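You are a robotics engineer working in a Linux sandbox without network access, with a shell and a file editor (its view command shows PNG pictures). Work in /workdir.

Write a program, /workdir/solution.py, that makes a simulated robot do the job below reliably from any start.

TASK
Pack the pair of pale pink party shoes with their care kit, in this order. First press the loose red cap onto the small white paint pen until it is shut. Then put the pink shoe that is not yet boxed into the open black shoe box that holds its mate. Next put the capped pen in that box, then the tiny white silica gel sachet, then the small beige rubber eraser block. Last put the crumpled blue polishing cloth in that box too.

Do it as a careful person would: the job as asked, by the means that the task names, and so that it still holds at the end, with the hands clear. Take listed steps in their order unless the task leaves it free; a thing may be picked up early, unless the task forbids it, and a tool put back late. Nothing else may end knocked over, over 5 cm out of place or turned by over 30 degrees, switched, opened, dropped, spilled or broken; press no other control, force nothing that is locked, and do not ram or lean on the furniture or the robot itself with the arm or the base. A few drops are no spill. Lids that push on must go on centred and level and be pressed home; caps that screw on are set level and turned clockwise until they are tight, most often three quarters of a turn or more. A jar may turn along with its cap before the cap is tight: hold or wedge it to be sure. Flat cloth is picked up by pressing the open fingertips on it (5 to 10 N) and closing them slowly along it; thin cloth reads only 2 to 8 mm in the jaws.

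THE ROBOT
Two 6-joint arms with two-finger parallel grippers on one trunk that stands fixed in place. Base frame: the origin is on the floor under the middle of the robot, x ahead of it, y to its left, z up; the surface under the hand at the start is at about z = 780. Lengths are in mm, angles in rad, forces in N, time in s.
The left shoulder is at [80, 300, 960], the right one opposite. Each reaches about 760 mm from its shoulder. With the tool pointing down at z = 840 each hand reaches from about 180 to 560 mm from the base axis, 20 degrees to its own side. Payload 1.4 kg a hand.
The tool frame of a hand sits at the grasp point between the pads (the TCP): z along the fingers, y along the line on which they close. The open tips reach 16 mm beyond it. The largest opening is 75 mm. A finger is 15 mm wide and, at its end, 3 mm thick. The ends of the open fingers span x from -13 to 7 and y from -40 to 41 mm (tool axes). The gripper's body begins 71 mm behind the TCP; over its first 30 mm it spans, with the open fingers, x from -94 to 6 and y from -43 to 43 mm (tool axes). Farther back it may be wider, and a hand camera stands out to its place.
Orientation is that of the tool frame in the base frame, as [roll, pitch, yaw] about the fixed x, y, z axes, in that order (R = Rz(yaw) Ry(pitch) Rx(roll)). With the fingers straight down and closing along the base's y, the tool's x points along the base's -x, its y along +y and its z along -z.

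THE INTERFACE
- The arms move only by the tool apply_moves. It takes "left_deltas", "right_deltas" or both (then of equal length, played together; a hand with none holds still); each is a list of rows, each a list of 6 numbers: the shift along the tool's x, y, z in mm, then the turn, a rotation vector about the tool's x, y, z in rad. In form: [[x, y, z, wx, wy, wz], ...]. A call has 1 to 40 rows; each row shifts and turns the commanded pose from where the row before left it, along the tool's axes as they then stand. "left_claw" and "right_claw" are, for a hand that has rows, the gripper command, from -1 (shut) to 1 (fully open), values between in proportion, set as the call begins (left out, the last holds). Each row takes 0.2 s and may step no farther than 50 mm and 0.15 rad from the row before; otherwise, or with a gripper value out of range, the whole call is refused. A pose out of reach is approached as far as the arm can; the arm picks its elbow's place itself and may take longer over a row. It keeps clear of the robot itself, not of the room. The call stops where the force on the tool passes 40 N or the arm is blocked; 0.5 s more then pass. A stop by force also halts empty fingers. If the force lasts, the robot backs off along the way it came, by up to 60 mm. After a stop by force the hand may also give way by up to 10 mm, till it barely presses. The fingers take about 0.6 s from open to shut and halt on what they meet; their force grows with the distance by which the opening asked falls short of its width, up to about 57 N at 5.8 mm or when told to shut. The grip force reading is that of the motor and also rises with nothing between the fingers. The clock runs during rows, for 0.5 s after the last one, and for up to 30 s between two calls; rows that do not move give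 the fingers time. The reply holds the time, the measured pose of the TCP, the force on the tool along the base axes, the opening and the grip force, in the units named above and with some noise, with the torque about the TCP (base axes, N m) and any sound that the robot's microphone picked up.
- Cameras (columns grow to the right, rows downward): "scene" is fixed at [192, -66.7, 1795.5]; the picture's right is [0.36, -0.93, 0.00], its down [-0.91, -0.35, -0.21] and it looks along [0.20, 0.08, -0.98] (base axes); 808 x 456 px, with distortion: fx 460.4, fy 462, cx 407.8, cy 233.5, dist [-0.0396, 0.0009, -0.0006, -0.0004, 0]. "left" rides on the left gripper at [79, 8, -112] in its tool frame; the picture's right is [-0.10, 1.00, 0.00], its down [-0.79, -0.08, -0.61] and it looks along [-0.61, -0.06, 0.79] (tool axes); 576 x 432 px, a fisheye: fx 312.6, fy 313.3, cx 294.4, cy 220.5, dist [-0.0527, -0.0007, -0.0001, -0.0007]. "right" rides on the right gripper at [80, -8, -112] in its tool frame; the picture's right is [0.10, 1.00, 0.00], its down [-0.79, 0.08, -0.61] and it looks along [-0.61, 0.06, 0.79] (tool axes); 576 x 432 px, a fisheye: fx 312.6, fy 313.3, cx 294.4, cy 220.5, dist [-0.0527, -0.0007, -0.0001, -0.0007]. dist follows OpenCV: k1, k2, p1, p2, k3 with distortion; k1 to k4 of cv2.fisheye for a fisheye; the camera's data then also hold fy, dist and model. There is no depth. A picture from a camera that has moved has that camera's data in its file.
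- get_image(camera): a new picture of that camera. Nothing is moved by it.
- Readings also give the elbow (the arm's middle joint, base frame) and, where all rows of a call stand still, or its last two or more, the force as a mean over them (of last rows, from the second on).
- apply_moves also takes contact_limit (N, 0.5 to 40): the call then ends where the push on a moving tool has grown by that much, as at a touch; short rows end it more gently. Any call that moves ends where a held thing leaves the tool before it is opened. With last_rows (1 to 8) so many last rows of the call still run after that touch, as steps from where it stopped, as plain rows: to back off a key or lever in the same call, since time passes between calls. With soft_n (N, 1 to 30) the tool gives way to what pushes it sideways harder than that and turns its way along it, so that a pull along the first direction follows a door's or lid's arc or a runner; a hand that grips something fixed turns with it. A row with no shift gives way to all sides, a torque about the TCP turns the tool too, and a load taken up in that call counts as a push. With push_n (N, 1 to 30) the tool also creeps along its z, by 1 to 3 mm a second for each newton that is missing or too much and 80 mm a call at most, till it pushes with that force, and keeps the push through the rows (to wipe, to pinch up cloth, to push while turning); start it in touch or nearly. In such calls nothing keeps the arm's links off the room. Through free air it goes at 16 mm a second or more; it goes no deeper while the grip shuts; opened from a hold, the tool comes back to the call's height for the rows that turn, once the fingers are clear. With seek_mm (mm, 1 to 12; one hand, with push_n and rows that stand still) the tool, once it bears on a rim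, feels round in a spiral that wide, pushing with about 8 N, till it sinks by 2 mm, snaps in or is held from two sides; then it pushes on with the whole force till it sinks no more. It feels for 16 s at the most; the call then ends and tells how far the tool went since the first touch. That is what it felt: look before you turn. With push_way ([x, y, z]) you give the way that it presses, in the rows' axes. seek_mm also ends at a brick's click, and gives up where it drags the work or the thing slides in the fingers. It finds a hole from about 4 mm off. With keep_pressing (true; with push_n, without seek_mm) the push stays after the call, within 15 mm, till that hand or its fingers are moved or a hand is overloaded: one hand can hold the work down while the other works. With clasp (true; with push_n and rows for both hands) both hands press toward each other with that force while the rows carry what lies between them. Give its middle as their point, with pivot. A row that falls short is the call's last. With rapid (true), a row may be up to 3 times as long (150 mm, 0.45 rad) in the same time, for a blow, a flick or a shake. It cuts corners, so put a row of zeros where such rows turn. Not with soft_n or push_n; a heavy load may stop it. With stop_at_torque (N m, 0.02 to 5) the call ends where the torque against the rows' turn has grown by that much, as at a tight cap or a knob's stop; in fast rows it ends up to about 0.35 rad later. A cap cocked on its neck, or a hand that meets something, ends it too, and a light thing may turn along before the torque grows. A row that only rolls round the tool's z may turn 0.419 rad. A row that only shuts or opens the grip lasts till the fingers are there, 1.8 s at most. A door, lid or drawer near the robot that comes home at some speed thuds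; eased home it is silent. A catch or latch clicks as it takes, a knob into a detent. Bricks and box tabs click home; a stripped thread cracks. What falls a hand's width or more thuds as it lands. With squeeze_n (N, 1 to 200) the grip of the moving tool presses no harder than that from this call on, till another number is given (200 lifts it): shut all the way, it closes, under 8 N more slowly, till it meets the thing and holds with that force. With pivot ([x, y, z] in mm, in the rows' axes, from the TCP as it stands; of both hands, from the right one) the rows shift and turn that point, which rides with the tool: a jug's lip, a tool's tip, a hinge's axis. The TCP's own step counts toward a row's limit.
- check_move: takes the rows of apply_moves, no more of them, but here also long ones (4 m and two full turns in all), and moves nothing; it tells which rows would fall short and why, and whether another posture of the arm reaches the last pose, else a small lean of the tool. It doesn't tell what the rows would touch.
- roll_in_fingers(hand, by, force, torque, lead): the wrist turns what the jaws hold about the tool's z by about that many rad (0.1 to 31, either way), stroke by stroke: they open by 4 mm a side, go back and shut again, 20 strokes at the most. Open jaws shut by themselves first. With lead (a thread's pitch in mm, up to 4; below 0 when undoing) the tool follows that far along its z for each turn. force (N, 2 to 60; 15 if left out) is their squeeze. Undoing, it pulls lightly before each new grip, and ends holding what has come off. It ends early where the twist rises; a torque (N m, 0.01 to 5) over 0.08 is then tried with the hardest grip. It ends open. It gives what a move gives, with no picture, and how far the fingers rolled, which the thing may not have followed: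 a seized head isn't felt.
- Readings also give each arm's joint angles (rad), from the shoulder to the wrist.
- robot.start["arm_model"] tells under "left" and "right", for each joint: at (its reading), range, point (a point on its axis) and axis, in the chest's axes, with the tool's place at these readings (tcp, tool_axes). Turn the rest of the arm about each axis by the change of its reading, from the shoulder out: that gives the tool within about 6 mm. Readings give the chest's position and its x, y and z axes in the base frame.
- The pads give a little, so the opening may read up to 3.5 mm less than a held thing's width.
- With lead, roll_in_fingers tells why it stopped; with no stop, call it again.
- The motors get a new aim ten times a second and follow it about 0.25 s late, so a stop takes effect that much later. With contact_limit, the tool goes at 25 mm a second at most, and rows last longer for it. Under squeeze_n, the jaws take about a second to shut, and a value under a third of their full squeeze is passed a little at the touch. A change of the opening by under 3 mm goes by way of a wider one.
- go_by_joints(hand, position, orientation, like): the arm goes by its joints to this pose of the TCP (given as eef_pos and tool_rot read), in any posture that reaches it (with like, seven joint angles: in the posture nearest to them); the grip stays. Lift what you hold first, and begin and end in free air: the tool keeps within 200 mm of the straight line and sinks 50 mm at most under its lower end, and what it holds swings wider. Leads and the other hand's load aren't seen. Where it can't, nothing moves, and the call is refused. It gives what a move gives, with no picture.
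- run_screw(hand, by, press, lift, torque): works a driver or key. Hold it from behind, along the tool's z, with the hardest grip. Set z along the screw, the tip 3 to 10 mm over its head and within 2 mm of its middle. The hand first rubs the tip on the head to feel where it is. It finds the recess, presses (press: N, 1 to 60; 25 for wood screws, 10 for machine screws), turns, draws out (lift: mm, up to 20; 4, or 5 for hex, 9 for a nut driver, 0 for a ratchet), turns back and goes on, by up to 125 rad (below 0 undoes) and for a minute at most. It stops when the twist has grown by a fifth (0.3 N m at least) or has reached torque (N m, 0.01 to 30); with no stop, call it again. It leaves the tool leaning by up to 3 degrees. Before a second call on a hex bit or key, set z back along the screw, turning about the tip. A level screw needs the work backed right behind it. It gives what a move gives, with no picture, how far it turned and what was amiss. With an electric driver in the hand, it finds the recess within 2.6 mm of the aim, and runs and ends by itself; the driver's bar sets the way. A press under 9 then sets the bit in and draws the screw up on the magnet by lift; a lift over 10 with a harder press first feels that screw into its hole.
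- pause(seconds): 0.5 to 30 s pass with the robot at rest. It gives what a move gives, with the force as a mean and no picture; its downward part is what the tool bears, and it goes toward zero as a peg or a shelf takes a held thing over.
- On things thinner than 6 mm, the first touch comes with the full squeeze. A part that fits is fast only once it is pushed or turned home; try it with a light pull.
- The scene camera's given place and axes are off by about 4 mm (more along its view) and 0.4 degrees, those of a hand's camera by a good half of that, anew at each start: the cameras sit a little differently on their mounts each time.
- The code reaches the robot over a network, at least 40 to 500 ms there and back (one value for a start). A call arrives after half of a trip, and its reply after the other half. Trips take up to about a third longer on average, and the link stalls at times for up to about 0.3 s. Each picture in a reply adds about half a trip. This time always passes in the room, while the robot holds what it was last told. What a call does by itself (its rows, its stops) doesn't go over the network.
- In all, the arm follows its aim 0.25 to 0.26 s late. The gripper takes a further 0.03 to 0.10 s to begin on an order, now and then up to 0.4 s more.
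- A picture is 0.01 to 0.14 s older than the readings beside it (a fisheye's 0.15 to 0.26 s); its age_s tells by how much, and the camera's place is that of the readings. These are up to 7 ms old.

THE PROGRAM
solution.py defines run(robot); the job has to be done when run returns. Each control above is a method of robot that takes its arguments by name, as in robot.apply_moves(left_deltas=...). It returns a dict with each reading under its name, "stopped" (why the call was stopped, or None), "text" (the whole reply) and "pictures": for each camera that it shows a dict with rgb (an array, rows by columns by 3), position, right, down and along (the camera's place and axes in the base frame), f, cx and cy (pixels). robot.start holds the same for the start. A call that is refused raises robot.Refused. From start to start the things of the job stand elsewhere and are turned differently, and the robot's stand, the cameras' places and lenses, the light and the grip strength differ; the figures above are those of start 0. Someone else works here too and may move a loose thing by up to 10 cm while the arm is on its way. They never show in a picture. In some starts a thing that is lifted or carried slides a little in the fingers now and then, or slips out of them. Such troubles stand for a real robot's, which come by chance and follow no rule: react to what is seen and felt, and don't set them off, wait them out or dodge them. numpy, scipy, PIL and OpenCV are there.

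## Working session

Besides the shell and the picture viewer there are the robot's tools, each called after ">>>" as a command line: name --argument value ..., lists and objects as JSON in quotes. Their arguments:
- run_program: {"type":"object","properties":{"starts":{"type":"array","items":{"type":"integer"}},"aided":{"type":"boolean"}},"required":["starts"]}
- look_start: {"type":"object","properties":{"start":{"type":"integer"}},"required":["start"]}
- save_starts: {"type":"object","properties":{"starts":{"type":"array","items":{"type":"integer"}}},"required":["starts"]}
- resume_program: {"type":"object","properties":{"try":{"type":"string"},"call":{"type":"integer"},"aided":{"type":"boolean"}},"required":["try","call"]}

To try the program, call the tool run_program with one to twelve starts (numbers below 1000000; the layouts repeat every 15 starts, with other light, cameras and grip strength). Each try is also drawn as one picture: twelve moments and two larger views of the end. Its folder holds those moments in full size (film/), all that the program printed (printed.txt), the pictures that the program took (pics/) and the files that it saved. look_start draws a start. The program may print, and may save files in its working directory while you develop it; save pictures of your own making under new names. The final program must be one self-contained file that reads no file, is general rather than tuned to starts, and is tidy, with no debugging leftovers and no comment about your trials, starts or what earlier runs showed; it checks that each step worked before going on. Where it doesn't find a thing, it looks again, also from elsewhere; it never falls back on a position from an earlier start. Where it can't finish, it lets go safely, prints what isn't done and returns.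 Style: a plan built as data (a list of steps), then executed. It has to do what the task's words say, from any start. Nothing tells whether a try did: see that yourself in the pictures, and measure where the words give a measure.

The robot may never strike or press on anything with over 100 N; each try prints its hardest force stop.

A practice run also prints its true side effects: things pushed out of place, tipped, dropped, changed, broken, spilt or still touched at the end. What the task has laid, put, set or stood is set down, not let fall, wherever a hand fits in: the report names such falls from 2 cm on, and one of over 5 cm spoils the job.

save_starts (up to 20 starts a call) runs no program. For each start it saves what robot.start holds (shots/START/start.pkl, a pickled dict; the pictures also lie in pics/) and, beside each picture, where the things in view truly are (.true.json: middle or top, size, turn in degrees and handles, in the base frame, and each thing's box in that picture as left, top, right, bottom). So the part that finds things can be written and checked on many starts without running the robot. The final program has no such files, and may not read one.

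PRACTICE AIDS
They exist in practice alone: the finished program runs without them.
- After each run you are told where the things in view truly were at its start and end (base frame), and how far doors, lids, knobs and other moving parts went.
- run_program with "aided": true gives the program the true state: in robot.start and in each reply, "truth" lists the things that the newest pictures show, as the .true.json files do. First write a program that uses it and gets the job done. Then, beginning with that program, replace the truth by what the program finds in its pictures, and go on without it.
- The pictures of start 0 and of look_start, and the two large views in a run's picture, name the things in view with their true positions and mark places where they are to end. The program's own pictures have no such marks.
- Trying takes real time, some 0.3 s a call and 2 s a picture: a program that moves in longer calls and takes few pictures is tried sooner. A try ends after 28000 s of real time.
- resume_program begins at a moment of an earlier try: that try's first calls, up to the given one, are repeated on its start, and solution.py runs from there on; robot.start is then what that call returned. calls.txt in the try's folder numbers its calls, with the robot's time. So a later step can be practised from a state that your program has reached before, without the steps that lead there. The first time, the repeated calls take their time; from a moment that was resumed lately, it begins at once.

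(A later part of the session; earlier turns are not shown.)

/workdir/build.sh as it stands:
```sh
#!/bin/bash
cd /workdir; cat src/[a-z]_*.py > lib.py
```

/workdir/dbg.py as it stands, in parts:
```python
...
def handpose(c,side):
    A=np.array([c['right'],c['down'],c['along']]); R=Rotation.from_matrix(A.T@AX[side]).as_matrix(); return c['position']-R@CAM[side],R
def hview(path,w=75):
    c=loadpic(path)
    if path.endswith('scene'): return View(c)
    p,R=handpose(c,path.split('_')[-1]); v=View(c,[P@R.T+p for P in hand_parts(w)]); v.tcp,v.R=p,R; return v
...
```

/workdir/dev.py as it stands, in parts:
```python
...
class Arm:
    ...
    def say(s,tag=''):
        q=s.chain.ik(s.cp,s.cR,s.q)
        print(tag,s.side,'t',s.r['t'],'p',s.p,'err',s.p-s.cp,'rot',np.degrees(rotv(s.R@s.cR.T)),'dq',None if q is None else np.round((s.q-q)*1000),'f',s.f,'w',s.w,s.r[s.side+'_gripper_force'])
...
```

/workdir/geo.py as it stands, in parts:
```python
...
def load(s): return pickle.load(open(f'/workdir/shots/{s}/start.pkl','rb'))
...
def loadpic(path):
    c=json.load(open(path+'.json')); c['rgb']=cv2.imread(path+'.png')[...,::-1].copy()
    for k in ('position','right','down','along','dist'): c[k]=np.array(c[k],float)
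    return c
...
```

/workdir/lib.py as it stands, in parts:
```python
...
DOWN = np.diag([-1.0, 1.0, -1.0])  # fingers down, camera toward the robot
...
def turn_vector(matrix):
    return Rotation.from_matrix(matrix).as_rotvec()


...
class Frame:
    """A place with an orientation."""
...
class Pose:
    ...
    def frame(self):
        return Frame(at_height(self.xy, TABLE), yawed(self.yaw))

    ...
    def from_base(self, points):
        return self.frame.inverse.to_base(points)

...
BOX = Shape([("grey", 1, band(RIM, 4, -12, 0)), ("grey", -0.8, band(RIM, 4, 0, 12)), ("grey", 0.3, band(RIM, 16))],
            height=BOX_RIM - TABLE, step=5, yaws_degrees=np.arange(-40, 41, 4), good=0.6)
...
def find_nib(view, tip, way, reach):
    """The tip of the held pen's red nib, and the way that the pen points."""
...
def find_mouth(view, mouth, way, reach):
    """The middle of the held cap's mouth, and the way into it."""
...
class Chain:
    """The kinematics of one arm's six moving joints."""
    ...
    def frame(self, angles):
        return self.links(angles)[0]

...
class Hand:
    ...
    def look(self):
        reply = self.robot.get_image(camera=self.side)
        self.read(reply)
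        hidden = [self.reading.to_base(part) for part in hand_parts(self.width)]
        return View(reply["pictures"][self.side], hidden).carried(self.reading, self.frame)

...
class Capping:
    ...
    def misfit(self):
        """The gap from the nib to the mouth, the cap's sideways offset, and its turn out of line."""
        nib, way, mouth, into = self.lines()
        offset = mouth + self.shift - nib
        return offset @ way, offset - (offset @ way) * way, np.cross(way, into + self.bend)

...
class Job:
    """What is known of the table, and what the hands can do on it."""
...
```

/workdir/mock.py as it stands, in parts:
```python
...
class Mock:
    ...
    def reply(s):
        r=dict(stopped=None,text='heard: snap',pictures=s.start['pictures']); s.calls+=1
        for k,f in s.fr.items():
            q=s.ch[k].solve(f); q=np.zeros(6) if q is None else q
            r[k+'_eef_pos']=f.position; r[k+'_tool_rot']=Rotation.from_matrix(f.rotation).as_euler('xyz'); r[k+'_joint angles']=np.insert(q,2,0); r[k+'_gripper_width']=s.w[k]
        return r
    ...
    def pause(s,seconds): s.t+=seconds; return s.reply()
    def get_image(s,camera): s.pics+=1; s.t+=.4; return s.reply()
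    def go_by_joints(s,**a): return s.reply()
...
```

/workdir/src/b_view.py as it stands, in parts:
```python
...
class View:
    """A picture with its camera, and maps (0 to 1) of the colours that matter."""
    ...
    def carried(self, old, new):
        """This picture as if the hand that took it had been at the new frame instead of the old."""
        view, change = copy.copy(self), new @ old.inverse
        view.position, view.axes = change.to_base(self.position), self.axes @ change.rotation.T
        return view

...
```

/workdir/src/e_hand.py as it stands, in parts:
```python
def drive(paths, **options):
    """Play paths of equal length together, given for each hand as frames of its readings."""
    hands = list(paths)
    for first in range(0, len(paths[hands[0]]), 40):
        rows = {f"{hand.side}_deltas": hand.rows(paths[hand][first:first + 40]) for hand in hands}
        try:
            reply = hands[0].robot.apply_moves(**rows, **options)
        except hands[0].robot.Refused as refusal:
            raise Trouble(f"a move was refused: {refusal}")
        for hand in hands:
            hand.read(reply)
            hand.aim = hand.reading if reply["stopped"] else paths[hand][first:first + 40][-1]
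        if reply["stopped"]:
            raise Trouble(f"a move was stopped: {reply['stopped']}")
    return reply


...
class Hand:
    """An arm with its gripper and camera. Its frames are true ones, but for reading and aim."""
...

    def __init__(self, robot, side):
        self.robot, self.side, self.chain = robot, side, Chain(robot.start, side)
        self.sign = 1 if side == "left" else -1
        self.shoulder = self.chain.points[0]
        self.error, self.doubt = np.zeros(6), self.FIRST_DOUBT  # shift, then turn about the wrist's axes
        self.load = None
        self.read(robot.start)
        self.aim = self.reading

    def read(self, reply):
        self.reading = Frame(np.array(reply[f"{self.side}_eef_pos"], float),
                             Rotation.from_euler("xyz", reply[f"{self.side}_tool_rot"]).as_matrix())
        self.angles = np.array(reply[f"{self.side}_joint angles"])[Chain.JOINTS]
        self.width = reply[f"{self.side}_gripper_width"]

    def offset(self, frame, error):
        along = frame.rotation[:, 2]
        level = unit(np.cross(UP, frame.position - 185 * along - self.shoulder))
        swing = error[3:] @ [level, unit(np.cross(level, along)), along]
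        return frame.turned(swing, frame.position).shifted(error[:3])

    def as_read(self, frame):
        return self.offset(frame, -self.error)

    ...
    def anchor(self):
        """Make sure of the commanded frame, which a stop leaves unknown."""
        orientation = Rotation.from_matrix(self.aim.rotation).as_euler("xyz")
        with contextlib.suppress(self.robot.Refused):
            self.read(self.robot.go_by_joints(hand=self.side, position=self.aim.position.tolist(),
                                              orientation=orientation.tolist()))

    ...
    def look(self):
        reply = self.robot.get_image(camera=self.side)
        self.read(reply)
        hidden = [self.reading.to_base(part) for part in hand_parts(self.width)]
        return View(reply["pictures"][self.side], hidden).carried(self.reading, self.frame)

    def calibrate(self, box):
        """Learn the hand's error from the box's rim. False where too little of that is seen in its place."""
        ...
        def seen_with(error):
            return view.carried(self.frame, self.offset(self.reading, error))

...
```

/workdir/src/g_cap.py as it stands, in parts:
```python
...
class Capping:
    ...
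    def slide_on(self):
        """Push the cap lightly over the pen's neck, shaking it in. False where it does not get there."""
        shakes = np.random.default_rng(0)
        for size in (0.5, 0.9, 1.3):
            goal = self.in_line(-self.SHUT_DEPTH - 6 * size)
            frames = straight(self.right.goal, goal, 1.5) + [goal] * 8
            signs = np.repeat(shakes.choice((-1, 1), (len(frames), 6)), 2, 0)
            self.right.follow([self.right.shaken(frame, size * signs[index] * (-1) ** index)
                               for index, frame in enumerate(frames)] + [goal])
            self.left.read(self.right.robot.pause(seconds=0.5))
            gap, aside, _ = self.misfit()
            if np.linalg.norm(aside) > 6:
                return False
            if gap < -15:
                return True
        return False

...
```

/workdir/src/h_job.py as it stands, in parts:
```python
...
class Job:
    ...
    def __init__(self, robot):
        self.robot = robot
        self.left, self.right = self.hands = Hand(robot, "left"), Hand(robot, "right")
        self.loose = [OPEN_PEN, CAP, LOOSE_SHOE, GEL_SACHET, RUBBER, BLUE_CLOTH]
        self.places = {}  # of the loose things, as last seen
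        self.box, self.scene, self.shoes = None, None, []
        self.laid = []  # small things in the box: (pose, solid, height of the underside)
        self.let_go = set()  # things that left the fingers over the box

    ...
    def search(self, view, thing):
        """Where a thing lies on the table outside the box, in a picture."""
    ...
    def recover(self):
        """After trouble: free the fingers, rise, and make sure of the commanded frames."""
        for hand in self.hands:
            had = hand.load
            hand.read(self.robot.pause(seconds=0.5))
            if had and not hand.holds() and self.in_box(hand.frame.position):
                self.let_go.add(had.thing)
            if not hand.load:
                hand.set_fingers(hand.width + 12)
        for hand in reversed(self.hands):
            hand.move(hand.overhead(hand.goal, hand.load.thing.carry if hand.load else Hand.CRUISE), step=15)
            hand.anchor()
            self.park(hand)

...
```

```bash
cd /workdir; cat > devtail.py <<'E'


# ======== development logging
np.set_printoptions(precision=1, suppress=True, linewidth=220)
_LOG = open('log.txt', 'w', buffering=1); _S = dict(t=0, n=0, truth={}, pic='')
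def log(*a): print('%4d %5.1f' % (_S['n'], _S['t']), *a, file=_LOG)
_NAMES = {'paint pen': 'pen', 'pen cap': 'cap', 'right party shoe': 'shoe', 'left party shoe': 'mate', 'silica gel sachet': 'sachet', 'crepe eraser': 'eraser', 'polishing cloth': 'cloth', 'open shoe box': 'box'}
class _Proxy:
    def __init__(s, r): s.r = r; s.start = r.start; s.Refused = r.Refused; s.note(r.start)
    def note(s, r):
        _S['t'] = r.get('t', _S['t'])
        for t in r.get('truth', []):
            k = _NAMES.get(t['name'])
            if k:
                v = np.array(list(t.get('centre', t.get('top'))) + [t.get('yaw', 0), t.get('tilt', 0)], float); o = _S['truth'].get(k)
                if o is None or abs(v - o).max() > 2.5: _S['truth'][k] = v; log('      T', k, v.astype(int), (np.array(t['corners']).astype(int).tolist(), t.get('top_z')) if k == 'cloth' else '')
    def __getattr__(s, name):
        def call(**a):
            r = getattr(s.r, name)(**a); _S['n'] += 1; s.note(r)
            ex = [l for l in r['text'].split('\n') if l and not l.startswith(('left', 'right', 'chest', 't:', 'truth'))]
            if r['stopped'] or (ex and name != 'get_image'): log('   !!', name, r['stopped'], str(ex)[:400])
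            return r
        return call
def _ang(R): return Rotation.from_matrix(R @ DOWN.T).as_euler('ZYX', degrees=True) * [1, -1, 1]
def _fp(p): return None if p is None else '(%.0f %.0f %.0fd s%.2f)' % (p.x, p.y, np.degrees(p.yaw), p.score)
def _wrap(cls, name, say):
    f = getattr(cls, name)
    def g(*a, **k):
        r = f(*a, **k); log(name, *say(r, *a, **k)); return r
    setattr(cls, name, g)
def _hs(h): return (h.side[0], h.frame.position, 'lag', h.reading.position - h.aim.position, np.degrees(turn_vector(h.reading.rotation @ h.aim.rotation.T)), 'w', h.width)
_wrap(Hand, 'move', lambda r, h, *a, **k: _hs(h)); _wrap(Hand, 'place', lambda r, h, *a, **k: _hs(h)); _wrap(Hand, 'set_fingers', lambda r, h, *a, **k: _hs(h))
_wrap(Hand, 'calibrate', lambda r, h, b: (h.side[0], r, h.frame.position, h.error[:3], np.degrees(h.error[3:])))
_wrap(Shape, 'confirm', lambda r, s, v, p: (_fp(p), '->', _fp(r)))
_wrap(Job, 'survey', lambda r, j: (_fp(j.box), [_fp(p) for p in j.shoes], {t.name: _fp(p) for t, p in j.places.items()}))
_wrap(Terrain, 'choose_grip', lambda g, s, h, t, p: (t.name, h.side, g))
_wrap(Terrain, 'choose_spot', lambda f, s, h, b: (b.from_base(f.position), _ang(f.rotation)))
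def _mf(c): g, a, s = c.misfit(); return 'gap %.1f aside %.1f swing %.1f' % (g, np.linalg.norm(a), np.degrees(np.linalg.norm(s))), 'shift', c.shift, 'nib', c.nib
_wrap(Capping, 'gauge', lambda r, c, *a: _mf(c)); _wrap(Capping, 'slide_on', lambda r, c: (r, *_mf(c))); _wrap(Capping, 'press', lambda r, c: (r, *_mf(c)))
_release = Job.release
def _rel(j, h):
    if DEVLOOK: h.look()
    log('release', h.load.thing.name, (h.frame @ h.load.frame).position); _release(j, h)
    if DEVLOOK: h.look()
Job.release = _rel
_print = print
def print(*a, **k):
    _print(*a, **k)
    if 'file' not in k: log('>>', *a)
_run = run
DEVLOOK = True
def run(robot):
    try: _run(_Proxy(robot))
    except Exception:
        import traceback; log(traceback.format_exc()); raise
E
cat > mk.sh <<'E'
#!/bin/bash
cd /workdir; ./build.sh; cat lib.py devtail.py > solution.py; [ -n "$1" ] && echo "$1" >> solution.py; python3 -m py_compile solution.py
E
chmod +x mk.sh; ./mk.sh
```

```text
(no output)
```

>>> run_program --starts '[0,1,2]' --aided true

```text
start 0: the program crashed; ended at 26 s after 13 calls; force stops 0; side effects: none; picture: runs/014_start0/film.png
truly, at the start (base frame, mm): paint pen middle [345.0, 188.0, 786.0], turned -88.0 degrees; right party shoe middle [340.0, -188.0, 834.0], turned 95.0 degrees; open shoe box top [411.0, -7.0, 783.0], turned -92.0 degrees; silica gel sachet middle [542.0, 241.0, 781.0], turned 73.0 degrees; crepe eraser middle [508.0, 179.0, 788.0], turned -18.0 degrees; polishing cloth middle [700.0, -157.0, 788.0], its own corners [[702.0, -78.0, 803.0], [617.0, -189.0, 781.0], [664.0, -202.0, 791.0], [763.0, -151.0, 799.0]], 94% lying open; shoe brush middle [372.0, -328.0, 796.0], turned 20.0 degrees; pink right shoe ankle chain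 middle [387.0, -215.0, 827.0], turned to 0.0 degrees (shut -70.0, open 70.0); worn insole middle [398.0, -363.0, 790.0], its own corners [[316.0, -345.0, 793.0], [298.0, -389.0, 790.0], [489.0, -353.0, 791.0], [494.0, -335.0, 786.0]], 100% lying open; short end of the ankle strap middle [441.0, -189.0, 865.0]; ankle strap middle [404.0, -161.0, 841.0]; suede brush middle [464.0, -386.0, 790.0], turned 16.0 degrees; foam half insole middle [503.0, -246.0, 784.0], its own corners [[454.0, -213.0, 784.0], [434.0, -250.0, 784.0], [555.0, -281.0, 784.0], [569.0, -243.0, 784.0]], 100% lying open; pen cap middle [310.0, 171.0, 796.0], turned -90.0 degrees; hollow toe form middle [286.0, -193.0, 801.0], turned 95.0 degrees; shoe box lid middle [382.0, -514.0, 850.0], turned -95.0 degrees
truly, at the end (base frame, mm): paint pen middle [345.0, 188.0, 786.0], turned -88.0 degrees; right party shoe middle [340.0, -188.0, 834.0], turned 95.0 degrees; open shoe box top [411.0, -7.0, 783.0], turned -92.0 degrees; silica gel sachet middle [542.0, 241.0, 781.0], turned 73.0 degrees; crepe eraser middle [508.0, 179.0, 788.0], turned -18.0 degrees; polishing cloth middle [700.0, -157.0, 788.0], its own corners [[702.0, -78.0, 803.0], [617.0, -189.0, 781.0], [664.0, -202.0, 791.0], [763.0, -151.0, 799.0]], 94% lying open; ankle strap middle [404.0, -161.0, 841.0]; short end of the ankle strap middle [441.0, -189.0, 865.0]; pink right shoe ankle chain middle [387.0, -215.0, 827.0], turned to 0.0 degrees (shut -70.0, open 70.0); ankle strap middle [336.0, -59.0, 847.0]; pink left shoe ankle chain middle [355.0, -69.0, 831.0], turned to 0.0 degrees (shut -70.0, open 70.0); short end of the ankle strap middle [306.0, -19.0, 870.0]; lid of the front GOLD EU 36 box middle [339.0, 552.0, 938.0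], turned -89.0 degrees; hollow toe form middle [286.0, -193.0, 801.0], turned 95.0 degrees; left party shoe middle [403.0, -45.0, 838.0], turned -97.0 degrees; shoe box middle [339.0, 552.0, 910.0], turned -89.0 degrees
truly, parts that move: pink right shoe ankle chain turns from -70 (shut) to 70 (open) degrees: 0 at the start, 0 to 0 on the way, 0 at the end; pink left shoe ankle chain turns from -70 (shut) to 70 (open) degrees: 0 at the start, 0 to 0 on the way, 0 at the end
Traceback (most recent call last):
  File "solution.py", line 1348, in run
    try: _run(_Proxy(robot))
         ~~~~^^^^^^^^^^^^^^^
  File "solution.py", line 1287, in run
    if not carry_out(job, step):
           ~~~~~~~~~^^^^^^^^^^^
  File "solution.py", line 1273, in carry_out
    step.action(job, step.thing)
    ~~~~~~~~~~~^^^^^^^^^^^^^^^^^
  File "solution.py", line 1169, in cap_pen
    self.pick(self.right, CAP)
    ~~~~~~~~~^^^^^^^^^^^^^^^^^
  File "solution.py", line 1103, in pick
    self.sight_box(hand)
    ~~~~~~~~~~~~~~^^^^^^
  File "solution.py", line 1077, in sight_box
    if hand.calibrate(self.box):
       ~~~~~~~~~~~~~~^^^^^^^^^^
  File "solution.py", line 1324, in g
    r = f(*a, **k); log(name, *say(r, *a, **k)); return r
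  File "solution.py", line 725, in calibrate
    view, error = self.look(), self.error
                  ~~~~~~~~~^^
  File "solution.py", line 719, in look
    self.read(reply)
    ~~~~~~~~~^^^^^^^
  File "solution.py", line 626, in read
    self.reading = Frame(np.array(reply[f"{self.side}_eef_pos"], float),
                                  ~~~~~^^^^^^^^^^^^^^^^^^^^^^^^
KeyError: 'right_eef_pos'

start 1: the program crashed; ended at 21 s after 13 calls; force stops 0; side effects: none; picture: runs/014_start1/film.png
truly, at the start (base frame, mm): paint pen middle [345.0, 138.0, 786.0], turned -88.0 degrees; right party shoe middle [365.0, -221.0, 834.0], turned -103.0 degrees; open shoe box top [411.0, -57.0, 783.0], turned -92.0 degrees; silica gel sachet middle [495.0, 233.0, 781.0], turned -103.0 degrees; crepe eraser middle [462.0, 158.0, 788.0], turned -18.0 degrees; polishing cloth middle [700.0, -207.0, 788.0], its own corners [[702.0, -128.0, 803.0], [617.0, -239.0, 781.0], [664.0, -252.0, 791.0], [763.0, -201.0, 799.0]], 94% lying open; shoe brush middle [372.0, -378.0, 796.0], turned 20.0 degrees; hollow toe form middle [417.0, -233.0, 801.0], turned -103.0 degrees; ankle strap middle [295.0, -227.0, 841.0]; pink right shoe ankle chain middle [328.0, -181.0, 827.0], turned to 0.0 degrees (shut -70.0, open 70.0); foam half insole middle [503.0, -296.0, 784.0], its own corners [[454.0, -263.0, 784.0], [434.0, -300.0, 784.0], [555.0, -331.0, 784.0], [569.0, -293.0, 784.0]], 100% lying open; worn insole middle [398.0, -413.0, 790.0], its own corners [[316.0, -395.0, 793.0], [298.0, -439.0, 790.0], [489.0, -403.0, 791.0], [494.0, -385.0, 786.0]], 100% lying open; short end of the ankle strap middle [270.0, -186.0, 866.0]; suede brush middle [464.0,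 -436.0, 790.0], turned 16.0 degrees; pink left shoe ankle chain middle [355.0, -119.0, 831.0], turned to 0.0 degrees (shut -70.0, open 70.0); ankle strap middle [336.0, -109.0, 847.0]
truly, at the end (base frame, mm): paint pen middle [345.0, 138.0, 786.0], turned -88.0 degrees; right party shoe middle [365.0, -221.0, 834.0], turned -103.0 degrees; open shoe box top [411.0, -57.0, 783.0], turned -92.0 degrees; silica gel sachet middle [495.0, 233.0, 781.0], turned -103.0 degrees; crepe eraser middle [462.0, 158.0, 788.0], turned -18.0 degrees; polishing cloth middle [700.0, -207.0, 788.0], its own corners [[702.0, -128.0, 803.0], [617.0, -239.0, 781.0], [664.0, -252.0, 791.0], [763.0, -201.0, 799.0]], 94% lying open; short end of the ankle strap middle [270.0, -186.0, 866.0]; ankle strap middle [295.0, -227.0, 841.0]; lid of the front GOLD EU 36 box middle [339.0, 502.0, 938.0], turned -89.0 degrees; pink right shoe ankle chain middle [328.0, -181.0, 827.0], turned to 0.0 degrees (shut -70.0, open 70.0); ankle strap middle [336.0, -109.0, 847.0]; pink left shoe ankle chain middle [355.0, -119.0, 831.0], turned to 0.0 degrees (shut -70.0, open 70.0); shoe box middle [339.0, 502.0, 910.0], turned -89.0 degrees; short end of the ankle strap middle [306.0, -69.0, 870.0]; hollow toe form middle [417.0, -233.0, 801.0], turned -103.0 degrees; shoe box lid middle [335.0, 498.0, 850.0], turned -92.0 degrees
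truly, parts that move: pink right shoe ankle chain turns from -70 (shut) to 70 (open) degrees: 0 at the start, 0 to 0 on the way, 0 at the end; pink left shoe ankle chain turns from -70 (shut) to 70 (open) degrees: 0 at the start, 0 to 0 on the way, 0 at the end
Traceback (most recent call last):
  File "solution.py", line 1348, in run
    try: _run(_Proxy(robot))
         ~~~~^^^^^^^^^^^^^^^
  File "solution.py", line 1287, in run
    if not carry_out(job, step):
           ~~~~~~~~~^^^^^^^^^^^
  File "solution.py", line 1273, in carry_out
    step.action(job, step.thing)
    ~~~~~~~~~~~^^^^^^^^^^^^^^^^^
  File "solution.py", line 1169, in cap_pen
    self.pick(self.right, CAP)
    ~~~~~~~~~^^^^^^^^^^^^^^^^^
  File "solution.py", line 1103, in pick
    self.sight_box(hand)
    ~~~~~~~~~~~~~~^^^^^^
  File "solution.py", line 1077, in sight_box
    if hand.calibrate(self.box):
       ~~~~~~~~~~~~~~^^^^^^^^^^
  File "solution.py", line 1324, in g
    r = f(*a, **k); log(name, *say(r, *a, **k)); return r
  File "solution.py", line 725, in calibrate
    view, error = self.look(), self.error
                  ~~~~~~~~~^^
  File "solution.py", line 719, in look
    self.read(reply)
    ~~~~~~~~~^^^^^^^
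  File "solution.py", line 626, in read
    self.reading = Frame(np.array(reply[f"{self.side}_eef_pos"], float),
                                  ~~~~~^^^^^^^^^^^^^^^^^^^^^^^^
KeyError: 'right_eef_pos'

start 2: the program crashed; ended at 23 s after 13 calls; force stops 0; side effects: none; picture: runs/014_start2/film.png
truly, at the start (base frame, mm): paint pen middle [395.0, 138.0, 786.0], turned -88.0 degrees; right party shoe middle [415.0, -221.0, 834.0], turned -103.0 degrees; open shoe box top [461.0, -57.0, 783.0], turned -92.0 degrees; silica gel sachet middle [571.0, 245.0, 781.0], turned 101.0 degrees; crepe eraser middle [559.0, 140.0, 788.0], turned 178.0 degrees; polishing cloth middle [750.0, -207.0, 788.0], its own corners [[752.0, -128.0, 803.0], [667.0, -239.0, 781.0], [714.0, -252.0, 791.0], [813.0, -201.0, 799.0]], 94% lying open; ankle strap middle [345.0, -227.0, 841.0]; shoe brush middle [422.0, -378.0, 796.0], turned 20.0 degrees; hollow toe form middle [467.0, -233.0, 801.0], turned -103.0 degrees; pink right shoe ankle chain middle [378.0, -181.0, 827.0], turned to 0.0 degrees (shut -70.0, open 70.0); short end of the ankle strap middle [320.0, -186.0, 866.0]; worn insole middle [448.0, -413.0, 790.0], its own corners [[366.0, -395.0, 793.0], [348.0, -439.0, 790.0], [539.0, -403.0, 791.0], [544.0, -385.0, 786.0]], 100% lying open; foam half insole middle [553.0, -296.0, 784.0], its own corners [[504.0, -263.0, 784.0], [484.0, -300.0, 784.0], [605.0, -331.0, 784.0], [619.0, -293.0, 784.0]], 100% lying open; pink left shoe ankle chain middle [405.0, -119.0, 831.0], turned to 0.0 degrees (shut -70.0, open 70.0); ankle strap middle [386.0, -109.0, 847.0]; shoe box lid middle [385.0, 498.0, 850.0], turned -92.0 degrees
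truly, at the end (base frame, mm): paint pen middle [395.0, 138.0, 786.0], turned -88.0 degrees; right party shoe middle [415.0, -221.0, 834.0], turned -103.0 degrees; open shoe box top [461.0, -57.0, 783.0], turned -92.0 degrees; silica gel sachet middle [571.0, 245.0, 781.0], turned 101.0 degrees; crepe eraser middle [559.0, 140.0, 788.0], turned 178.0 degrees; polishing cloth middle [750.0, -207.0, 788.0], its own corners [[752.0, -128.0, 803.0], [667.0, -239.0, 781.0], [714.0, -252.0, 791.0], [813.0, -201.0, 799.0]], 94% lying open; short end of the ankle strap middle [320.0, -186.0, 866.0]; ankle strap middle [345.0, -227.0, 841.0]; pink right shoe ankle chain middle [378.0, -181.0, 827.0], turned to 0.0 degrees (shut -70.0, open 70.0); ankle strap middle [386.0, -109.0, 847.0]; pink left shoe ankle chain middle [405.0, -119.0, 831.0], turned to 0.0 degrees (shut -70.0, open 70.0); lid of the front GOLD EU 36 box middle [389.0, 502.0, 938.0], turned -89.0 degrees; hollow toe form middle [467.0, -233.0, 801.0], turned -103.0 degrees; short end of the ankle strap middle [356.0, -69.0, 870.0]; shoe box middle [389.0, 502.0, 910.0], turned -89.0 degrees; left party shoe middle [453.0, -95.0, 838.0], turned -97.0 degrees
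truly, parts that move: pink right shoe ankle chain turns from -70 (shut) to 70 (open) degrees: 0 at the start, 0 to 0 on the way, 0 at the end; pink left shoe ankle chain turns from -70 (shut) to 70 (open) degrees: 0 at the start, 0 to 0 on the way, 0 at the end
Traceback (most recent call last):
  File "solution.py", line 1348, in run
    try: _run(_Proxy(robot))
         ~~~~^^^^^^^^^^^^^^^
  File "solution.py", line 1287, in run
    if not carry_out(job, step):
           ~~~~~~~~~^^^^^^^^^^^
  File "solution.py", line 1273, in carry_out
    step.action(job, step.thing)
    ~~~~~~~~~~~^^^^^^^^^^^^^^^^^
  File "solution.py", line 1169, in cap_pen
    self.pick(self.right, CAP)
    ~~~~~~~~~^^^^^^^^^^^^^^^^^
  File "solution.py", line 1103, in pick
    self.sight_box(hand)
    ~~~~~~~~~~~~~~^^^^^^
  File "solution.py", line 1077, in sight_box
    if hand.calibrate(self.box):
       ~~~~~~~~~~~~~~^^^^^^^^^^
  File "solution.py", line 1324, in g
    r = f(*a, **k); log(name, *say(r, *a, **k)); return r
  File "solution.py", line 725, in calibrate
    view, error = self.look(), self.error
                  ~~~~~~~~~^^
  File "solution.py", line 719, in look
    self.read(reply)
    ~~~~~~~~~^^^^^^^
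  File "solution.py", line 626, in read
    self.reading = Frame(np.array(reply[f"{self.side}_eef_pos"], float),
                                  ~~~~~^^^^^^^^^^^^^^^^^^^^^^^^
KeyError: 'right_eef_pos'
```

```bash
cd /workdir; python3 - <<'E'
s=open('src/e_hand.py').read()
s=s.replace('''        for hand in hands:
            hand.read(reply)
            hand.aim =''','''        hands[0].readings.update(reply)
        for hand in hands:
            hand.aim =''')
s=s.replace('''    def __init__(self, robot, side):
        self.robot, self.side, self.chain = robot, side, Chain(robot.start, side)
''','''    def __init__(self, robot, side, readings):
        self.robot, self.side, self.chain = robot, side, Chain(robot.start, side)
        self.readings = readings  # the latest, shared by both hands
''')
i=s.index('        self.read(robot.start)'); j=s.index('    def offset(')
s=s[:i]+'''        self.aim = self.reading

    @property
    def reading(self):
        return Frame(np.array(self.readings[f"{self.side}_eef_pos"], float),
                     Rotation.from_euler("xyz", self.readings[f"{self.side}_tool_rot"]).as_matrix())

    @property
    def angles(self):
        return np.array(self.readings[f"{self.side}_joint angles"])[Chain.JOINTS]

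    @property
    def width(self):
        return self.readings[f"{self.side}_gripper_width"]

'''+s[j:]
s=s.replace('''            self.read(self.robot.go_by_joints(hand=self.side, position=self.aim.position.tolist(),
                                              orientation=orientation.tolist()))''','''            self.readings.update(self.robot.go_by_joints(hand=self.side, position=self.aim.position.tolist(),
                                                         orientation=orientation.tolist()))''')
s=s.replace('''        reply = self.robot.get_image(camera=self.side)
        self.read(reply)
''','''        picture = self.robot.get_image(camera=self.side)["pictures"][self.side]
''').replace('View(reply["pictures"][self.side], hidden)','View(picture, hidden)')
s=s.replace('''        view, error = self.look(), self.error
''','''        view, frame, reading, error = self.look(), self.frame, self.reading, self.error
''').replace("view.carried(self.frame, self.offset(self.reading, error))","view.carried(frame, self.offset(reading, error))")
open('src/e_hand.py','w').write(s)
s=open('src/g_cap.py').read()
s=s.replace('''            self.left.read(self.right.robot.pause(seconds=0.5))
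''','')
open('src/g_cap.py','w').write(s)
s=open('src/h_job.py').read()
s=s.replace('''        self.left, self.right = self.hands = Hand(robot, "left"), Hand(robot, "right")
''','''        readings = dict(robot.start)
        self.left, self.right = self.hands = Hand(robot, "left", readings), Hand(robot, "right", readings)
''').replace('''            hand.read(self.robot.pause(seconds=0.5))
''','')
open('src/h_job.py','w').write(s)
E
./mk.sh; python3 mock.py 1 | tail -2; cat runs/014_start0/log.txt | head -20; cat > tg.py <<'E'
from dbg import *; from geo import load
import glob
for f in sorted(glob.glob('runs/009_start1/pics/*_left.png'))[:4]:
    f=f[:-4]; v=hview(f,11); a=v.R[:,0]; n=v.tcp+v.R@[48,0,10]
    try: p=find_nib(v,n,a,18); m=find_mouth(v,n+12*a,a,18); print(f,(p[0]-v.tcp)@v.R,p[1]@v.R,(m[0]-v.tcp)@v.R,m[1]@v.R)
    except Trouble as t: print(f,t)
st=load(0); st=dict(st)
class R: start=st
for f in glob.glob('runs/014_start0/pics/0[01][1-9]_right.png'):
    c=loadpic(f[:-4]); p,M=handpose(c,'right'); st['right_eef_pos']=p; st['right_tool_rot']=Rotation.from_matrix(M).as_euler('xyz'); R.get_image=lambda camera:{'pictures':{'right':c}}
    h=Hand(R,'right',st); import time; t=time.time(); print(h.calibrate(BOX.search(View(st['pictures']['scene']),np.array([500,0.]),300)),h.error,time.time()-t)
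E
python3 tg.py
```

```text
       spot [  3.  -13.   58.7] [95.2 32.  -0. ] 0.0s
  time 346 calls 142 pics 31 cpu 21
   0   0.0       T pen [345 188 786 -88  90] 
   0   0.0       T shoe [ 340 -188  834   95    0] 
   0   0.0       T box [411  -7 783 -92   0] 
   0   0.0       T sachet [542 241 781  73   0] 
   0   0.0       T eraser [508 179 788 -18   0] 
   0   0.0       T cloth [ 700 -157  788    0    0] ([[763, -151, 799], [702, -78, 803], [617, -189, 781], [664, -202, 791]], 810.0)
   0   0.0       T cap [310 171 796 -90   0] 
   2   3.0 set_fingers l [397.3 299.1 885.9] lag [ 0.  -0.2  0. ] [0. 0. 0.] w 75.0
   4   6.0 set_fingers r [ 397.2 -300.8  884.5] lag [ 0.  -0.2  0. ] [ 0.   0.  -0.1] w 75.0
   5   8.1 move r [ 395.3 -301.   939.8] lag [-1.9 -0.4 -5.2] [-0.   0.9 -0.1] w 75.0
   8  13.9 move l [395.9 299.2 939.2] lag [-1.4 -0.1 -5.8] [-0.   0.9  0. ] w 75.0
  11  17.9 survey (406 2 -2d s1.00) ['(401 -34 -10d s0.64)'] {'pen': '(344 197 -178d s0.72)', 'cap': '(308 180 0d s0.99)', 'shoe': '(332 -179 -175d s0.70)', 'sachet': '(540 249 -17d s0.81)', 'eraser': '(506 188 160d s0.81)', 'cloth': '(660 -164 0d s1.00)'}
  11  17.9 choose_grip cap right Grip(turn=100, lean=25, width=(9, 17), cost=6.0, back=0.0)
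  12  24.9       T mate [403 -45 838 -97   0] 
  13  24.9 Traceback (most recent call last):
  File "solution.py", line 1348, in run
    try: _run(_Proxy(robot))
         ~~~~^^^^^^^^^^^^^^^
  File "solution.py", line 1287, in run
    if not carry_out(job, step):
runs/009_start1/pics/061_left [48.24  0.06 10.  ] [1.   0.01 0.  ] [78.5   1.65 10.11] [ 0.98 -0.21 -0.01]
runs/009_start1/pics/065_left [48.18  0.06 10.  ] [1.   0.01 0.  ] [62.25  1.25 10.08] [ 1.   -0.05 -0.  ]
runs/009_start1/pics/069_left [48.21  0.06 10.  ] [1.   0.01 0.  ] [61.5   1.   10.06] [ 1.   -0.02 -0.  ]
runs/009_start1/pics/074_left [48.18  0.06 10.  ] [1.   0.01 0.  ] [57.25  1.65 10.1 ] [1.   0.01 0.  ]
True [-8.09 10.77  0.71 -0.01 -0.02  0.  ] 0.26206493377685547
```

>>> run_program --starts '[0,1]' --aided true

```text
start 0: the program ran to its end; ended at 275 s after 108 calls; force stops 0; side effects: none; picture: runs/015_start0/film.png
truly, at the start (base frame, mm): paint pen middle [345.0, 188.0, 786.0], turned -88.0 degrees; right party shoe middle [340.0, -188.0, 834.0], turned 95.0 degrees; open shoe box top [411.0, -7.0, 783.0], turned -92.0 degrees; silica gel sachet middle [542.0, 241.0, 781.0], turned 73.0 degrees; crepe eraser middle [508.0, 179.0, 788.0], turned -18.0 degrees; polishing cloth middle [700.0, -157.0, 788.0], its own corners [[702.0, -78.0, 803.0], [617.0, -189.0, 781.0], [664.0, -202.0, 791.0], [763.0, -151.0, 799.0]], 94% lying open; shoe brush middle [372.0, -328.0, 796.0], turned 20.0 degrees; pink right shoe ankle chain middle [387.0, -215.0, 827.0], turned to 0.0 degrees (shut -70.0, open 70.0); worn insole middle [398.0, -363.0, 790.0], its own corners [[316.0, -345.0, 793.0], [298.0, -389.0, 790.0], [489.0, -353.0, 791.0], [494.0, -335.0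, 786.0]], 100% lying open; short end of the ankle strap middle [441.0, -189.0, 865.0]; ankle strap middle [404.0, -161.0, 841.0]; suede brush middle [464.0, -386.0, 790.0], turned 16.0 degrees; foam half insole middle [503.0, -246.0, 784.0], its own corners [[454.0, -213.0, 784.0], [434.0, -250.0, 784.0], [555.0, -281.0, 784.0], [569.0, -243.0, 784.0]], 100% lying open; pen cap middle [310.0, 171.0, 796.0], turned -90.0 degrees; hollow toe form middle [286.0, -193.0, 801.0], turned 95.0 degrees; shoe box lid middle [382.0, -514.0, 850.0], turned -95.0 degrees
truly, at the end (base frame, mm): paint pen middle [345.0, 200.0, 786.0], turned 137.0 degrees; right party shoe middle [340.0, -188.0, 834.0], turned 95.0 degrees; open shoe box top [411.0, -7.0, 783.0], turned -92.0 degrees; silica gel sachet middle [542.0, 241.0, 781.0], turned 73.0 degrees; crepe eraser middle [508.0, 179.0, 788.0], turned -18.0 degrees; polishing cloth middle [700.0, -157.0, 788.0], its own corners [[702.0, -78.0, 803.0], [617.0, -189.0, 781.0], [664.0, -202.0, 791.0], [763.0, -151.0, 799.0]], 94% lying open; lid of the front GOLD EU 36 box middle [339.0, 552.0, 938.0], turned -89.0 degrees; shoe box lid middle [382.0, -514.0, 850.0], turned -95.0 degrees; shoe box middle [339.0, 552.0, 910.0], turned -89.0 degrees; shoe box lid middle [335.0, 548.0, 850.0], turned -92.0 degrees; worn insole middle [398.0, -363.0, 790.0], its own corners [[316.0, -345.0, 793.0], [298.0, -389.0, 790.0], [489.0, -353.0, 791.0], [494.0, -335.0, 786.0]], 100% lying open; shoe box middle [382.0, -514.0, 822.0], turned -95.0 degrees; shoe box middle [335.0, 548.0, 822.0], turned -92.0 degrees; shoe brush middle [372.0, -328.0, 796.0], turned 20.0 degrees; pink right shoe ankle chain middle [387.0, -215.0, 827.0],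 turned to 0.0 degrees (shut -70.0, open 70.0); suede brush middle [464.0, -386.0, 790.0], turned 16.0 degrees
truly, parts that move: pink right shoe ankle chain turns from -70 (shut) to 70 (open) degrees: 0 at the start, 0 to 0 on the way, 0 at the end; pink left shoe ankle chain turns from -70 (shut) to 70 (open) degrees: 0 at the start, 0 to 0 on the way, 0 at the end
press the cap onto the pen: the cap is not in the fingers, which read 4.6 mm
press the cap onto the pen: the cap's mouth is not seen
press the cap onto the pen: the cap's mouth is not seen
press the cap onto the pen: the cap's mouth is not seen
press the cap onto the pen: the cap's mouth is not seen
Not done: press the cap onto the pen; put the shoe into the box; put the pen into the box; put the sachet into the box; put the eraser into the box; put the cloth into the box

start 1: the program ran to its end; ended at 390 s after 203 calls; force stops 0; side effects: none; picture: runs/015_start1/film.png
truly, at the start (base frame, mm): paint pen middle [345.0, 138.0, 786.0], turned -88.0 degrees; right party shoe middle [365.0, -221.0, 834.0], turned -103.0 degrees; open shoe box top [411.0, -57.0, 783.0], turned -92.0 degrees; silica gel sachet middle [495.0, 233.0, 781.0], turned -103.0 degrees; crepe eraser middle [462.0, 158.0, 788.0], turned -18.0 degrees; polishing cloth middle [700.0, -207.0, 788.0], its own corners [[702.0, -128.0, 803.0], [617.0, -239.0, 781.0], [664.0, -252.0, 791.0], [763.0, -201.0, 799.0]], 94% lying open; shoe brush middle [372.0, -378.0, 796.0], turned 20.0 degrees; hollow toe form middle [417.0, -233.0, 801.0], turned -103.0 degrees; ankle strap middle [295.0, -227.0, 841.0]; pink right shoe ankle chain middle [328.0, -181.0, 827.0], turned to 0.0 degrees (shut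 -70.0, open 70.0); foam half insole middle [503.0, -296.0, 784.0], its own corners [[454.0, -263.0, 784.0], [434.0, -300.0, 784.0], [555.0, -331.0, 784.0], [569.0, -293.0, 784.0]], 100% lying open; worn insole middle [398.0, -413.0, 790.0], its own corners [[316.0, -395.0, 793.0], [298.0, -439.0, 790.0], [489.0, -403.0, 791.0], [494.0, -385.0, 786.0]], 100% lying open; short end of the ankle strap middle [270.0, -186.0, 866.0]; suede brush middle [464.0, -436.0, 790.0], turned 16.0 degrees; pink left shoe ankle chain middle [355.0, -119.0, 831.0], turned to 0.0 degrees (shut -70.0, open 70.0); ankle strap middle [336.0, -109.0, 847.0]
truly, at the end (base frame, mm): paint pen middle [360.0, 152.0, 786.0], turned -97.0 degrees; right party shoe middle [365.0, -221.0, 834.0], turned -103.0 degrees; open shoe box top [411.0, -57.0, 783.0], turned -92.0 degrees; silica gel sachet middle [495.0, 233.0, 781.0], turned -103.0 degrees; crepe eraser middle [462.0, 158.0, 788.0], turned -18.0 degrees; polishing cloth middle [700.0, -207.0, 788.0], its own corners [[702.0, -128.0, 803.0], [617.0, -239.0, 781.0], [664.0, -252.0, 791.0], [763.0, -201.0, 799.0]], 94% lying open; lid of the front GOLD EU 36 box middle [339.0, 502.0, 938.0], turned -89.0 degrees; shoe box middle [339.0, 502.0, 910.0], turned -89.0 degrees; shoe box lid middle [335.0, 498.0, 850.0], turned -92.0 degrees; shoe box lid middle [382.0, -564.0, 850.0], turned -95.0 degrees; worn insole middle [398.0, -413.0, 790.0], its own corners [[316.0, -395.0, 793.0], [298.0, -439.0, 790.0], [489.0, -403.0, 791.0], [494.0, -385.0, 786.0]], 100% lying open; ankle strap middle [295.0, -227.0, 841.0]; shoe box middle [335.0, 498.0, 822.0], turned -92.0 degrees; shoe brush middle [372.0, -378.0, 796.0], turned 20.0 degrees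; short end of the ankle strap middle [270.0, -186.0, 866.0]; shoe box middle [382.0, -564.0, 822.0], turned -95.0 degrees
truly, parts that move: pink right shoe ankle chain turns from -70 (shut) to 70 (open) degrees: 0 at the start, 0 to 0 on the way, 0 at the end; pink left shoe ankle chain turns from -70 (shut) to 70 (open) degrees: 0 at the start, 0 to 0 on the way, 0 at the end
press the cap onto the pen: a move was refused: row 8 steps farther than a row can; nothing moved
press the cap onto the pen: a move was refused: row 8 steps farther than a row can; nothing moved
press the cap onto the pen: the cap did not go on
press the cap onto the pen: a move was refused: row 8 steps farther than a row can; nothing moved
press the cap onto the pen: a move was refused: row 8 steps farther than a row can; nothing moved
Not done: press the cap onto the pen; put the shoe into the box; put the pen into the box; put the sachet into the box; put the eraser into the box; put the cloth into the box
```

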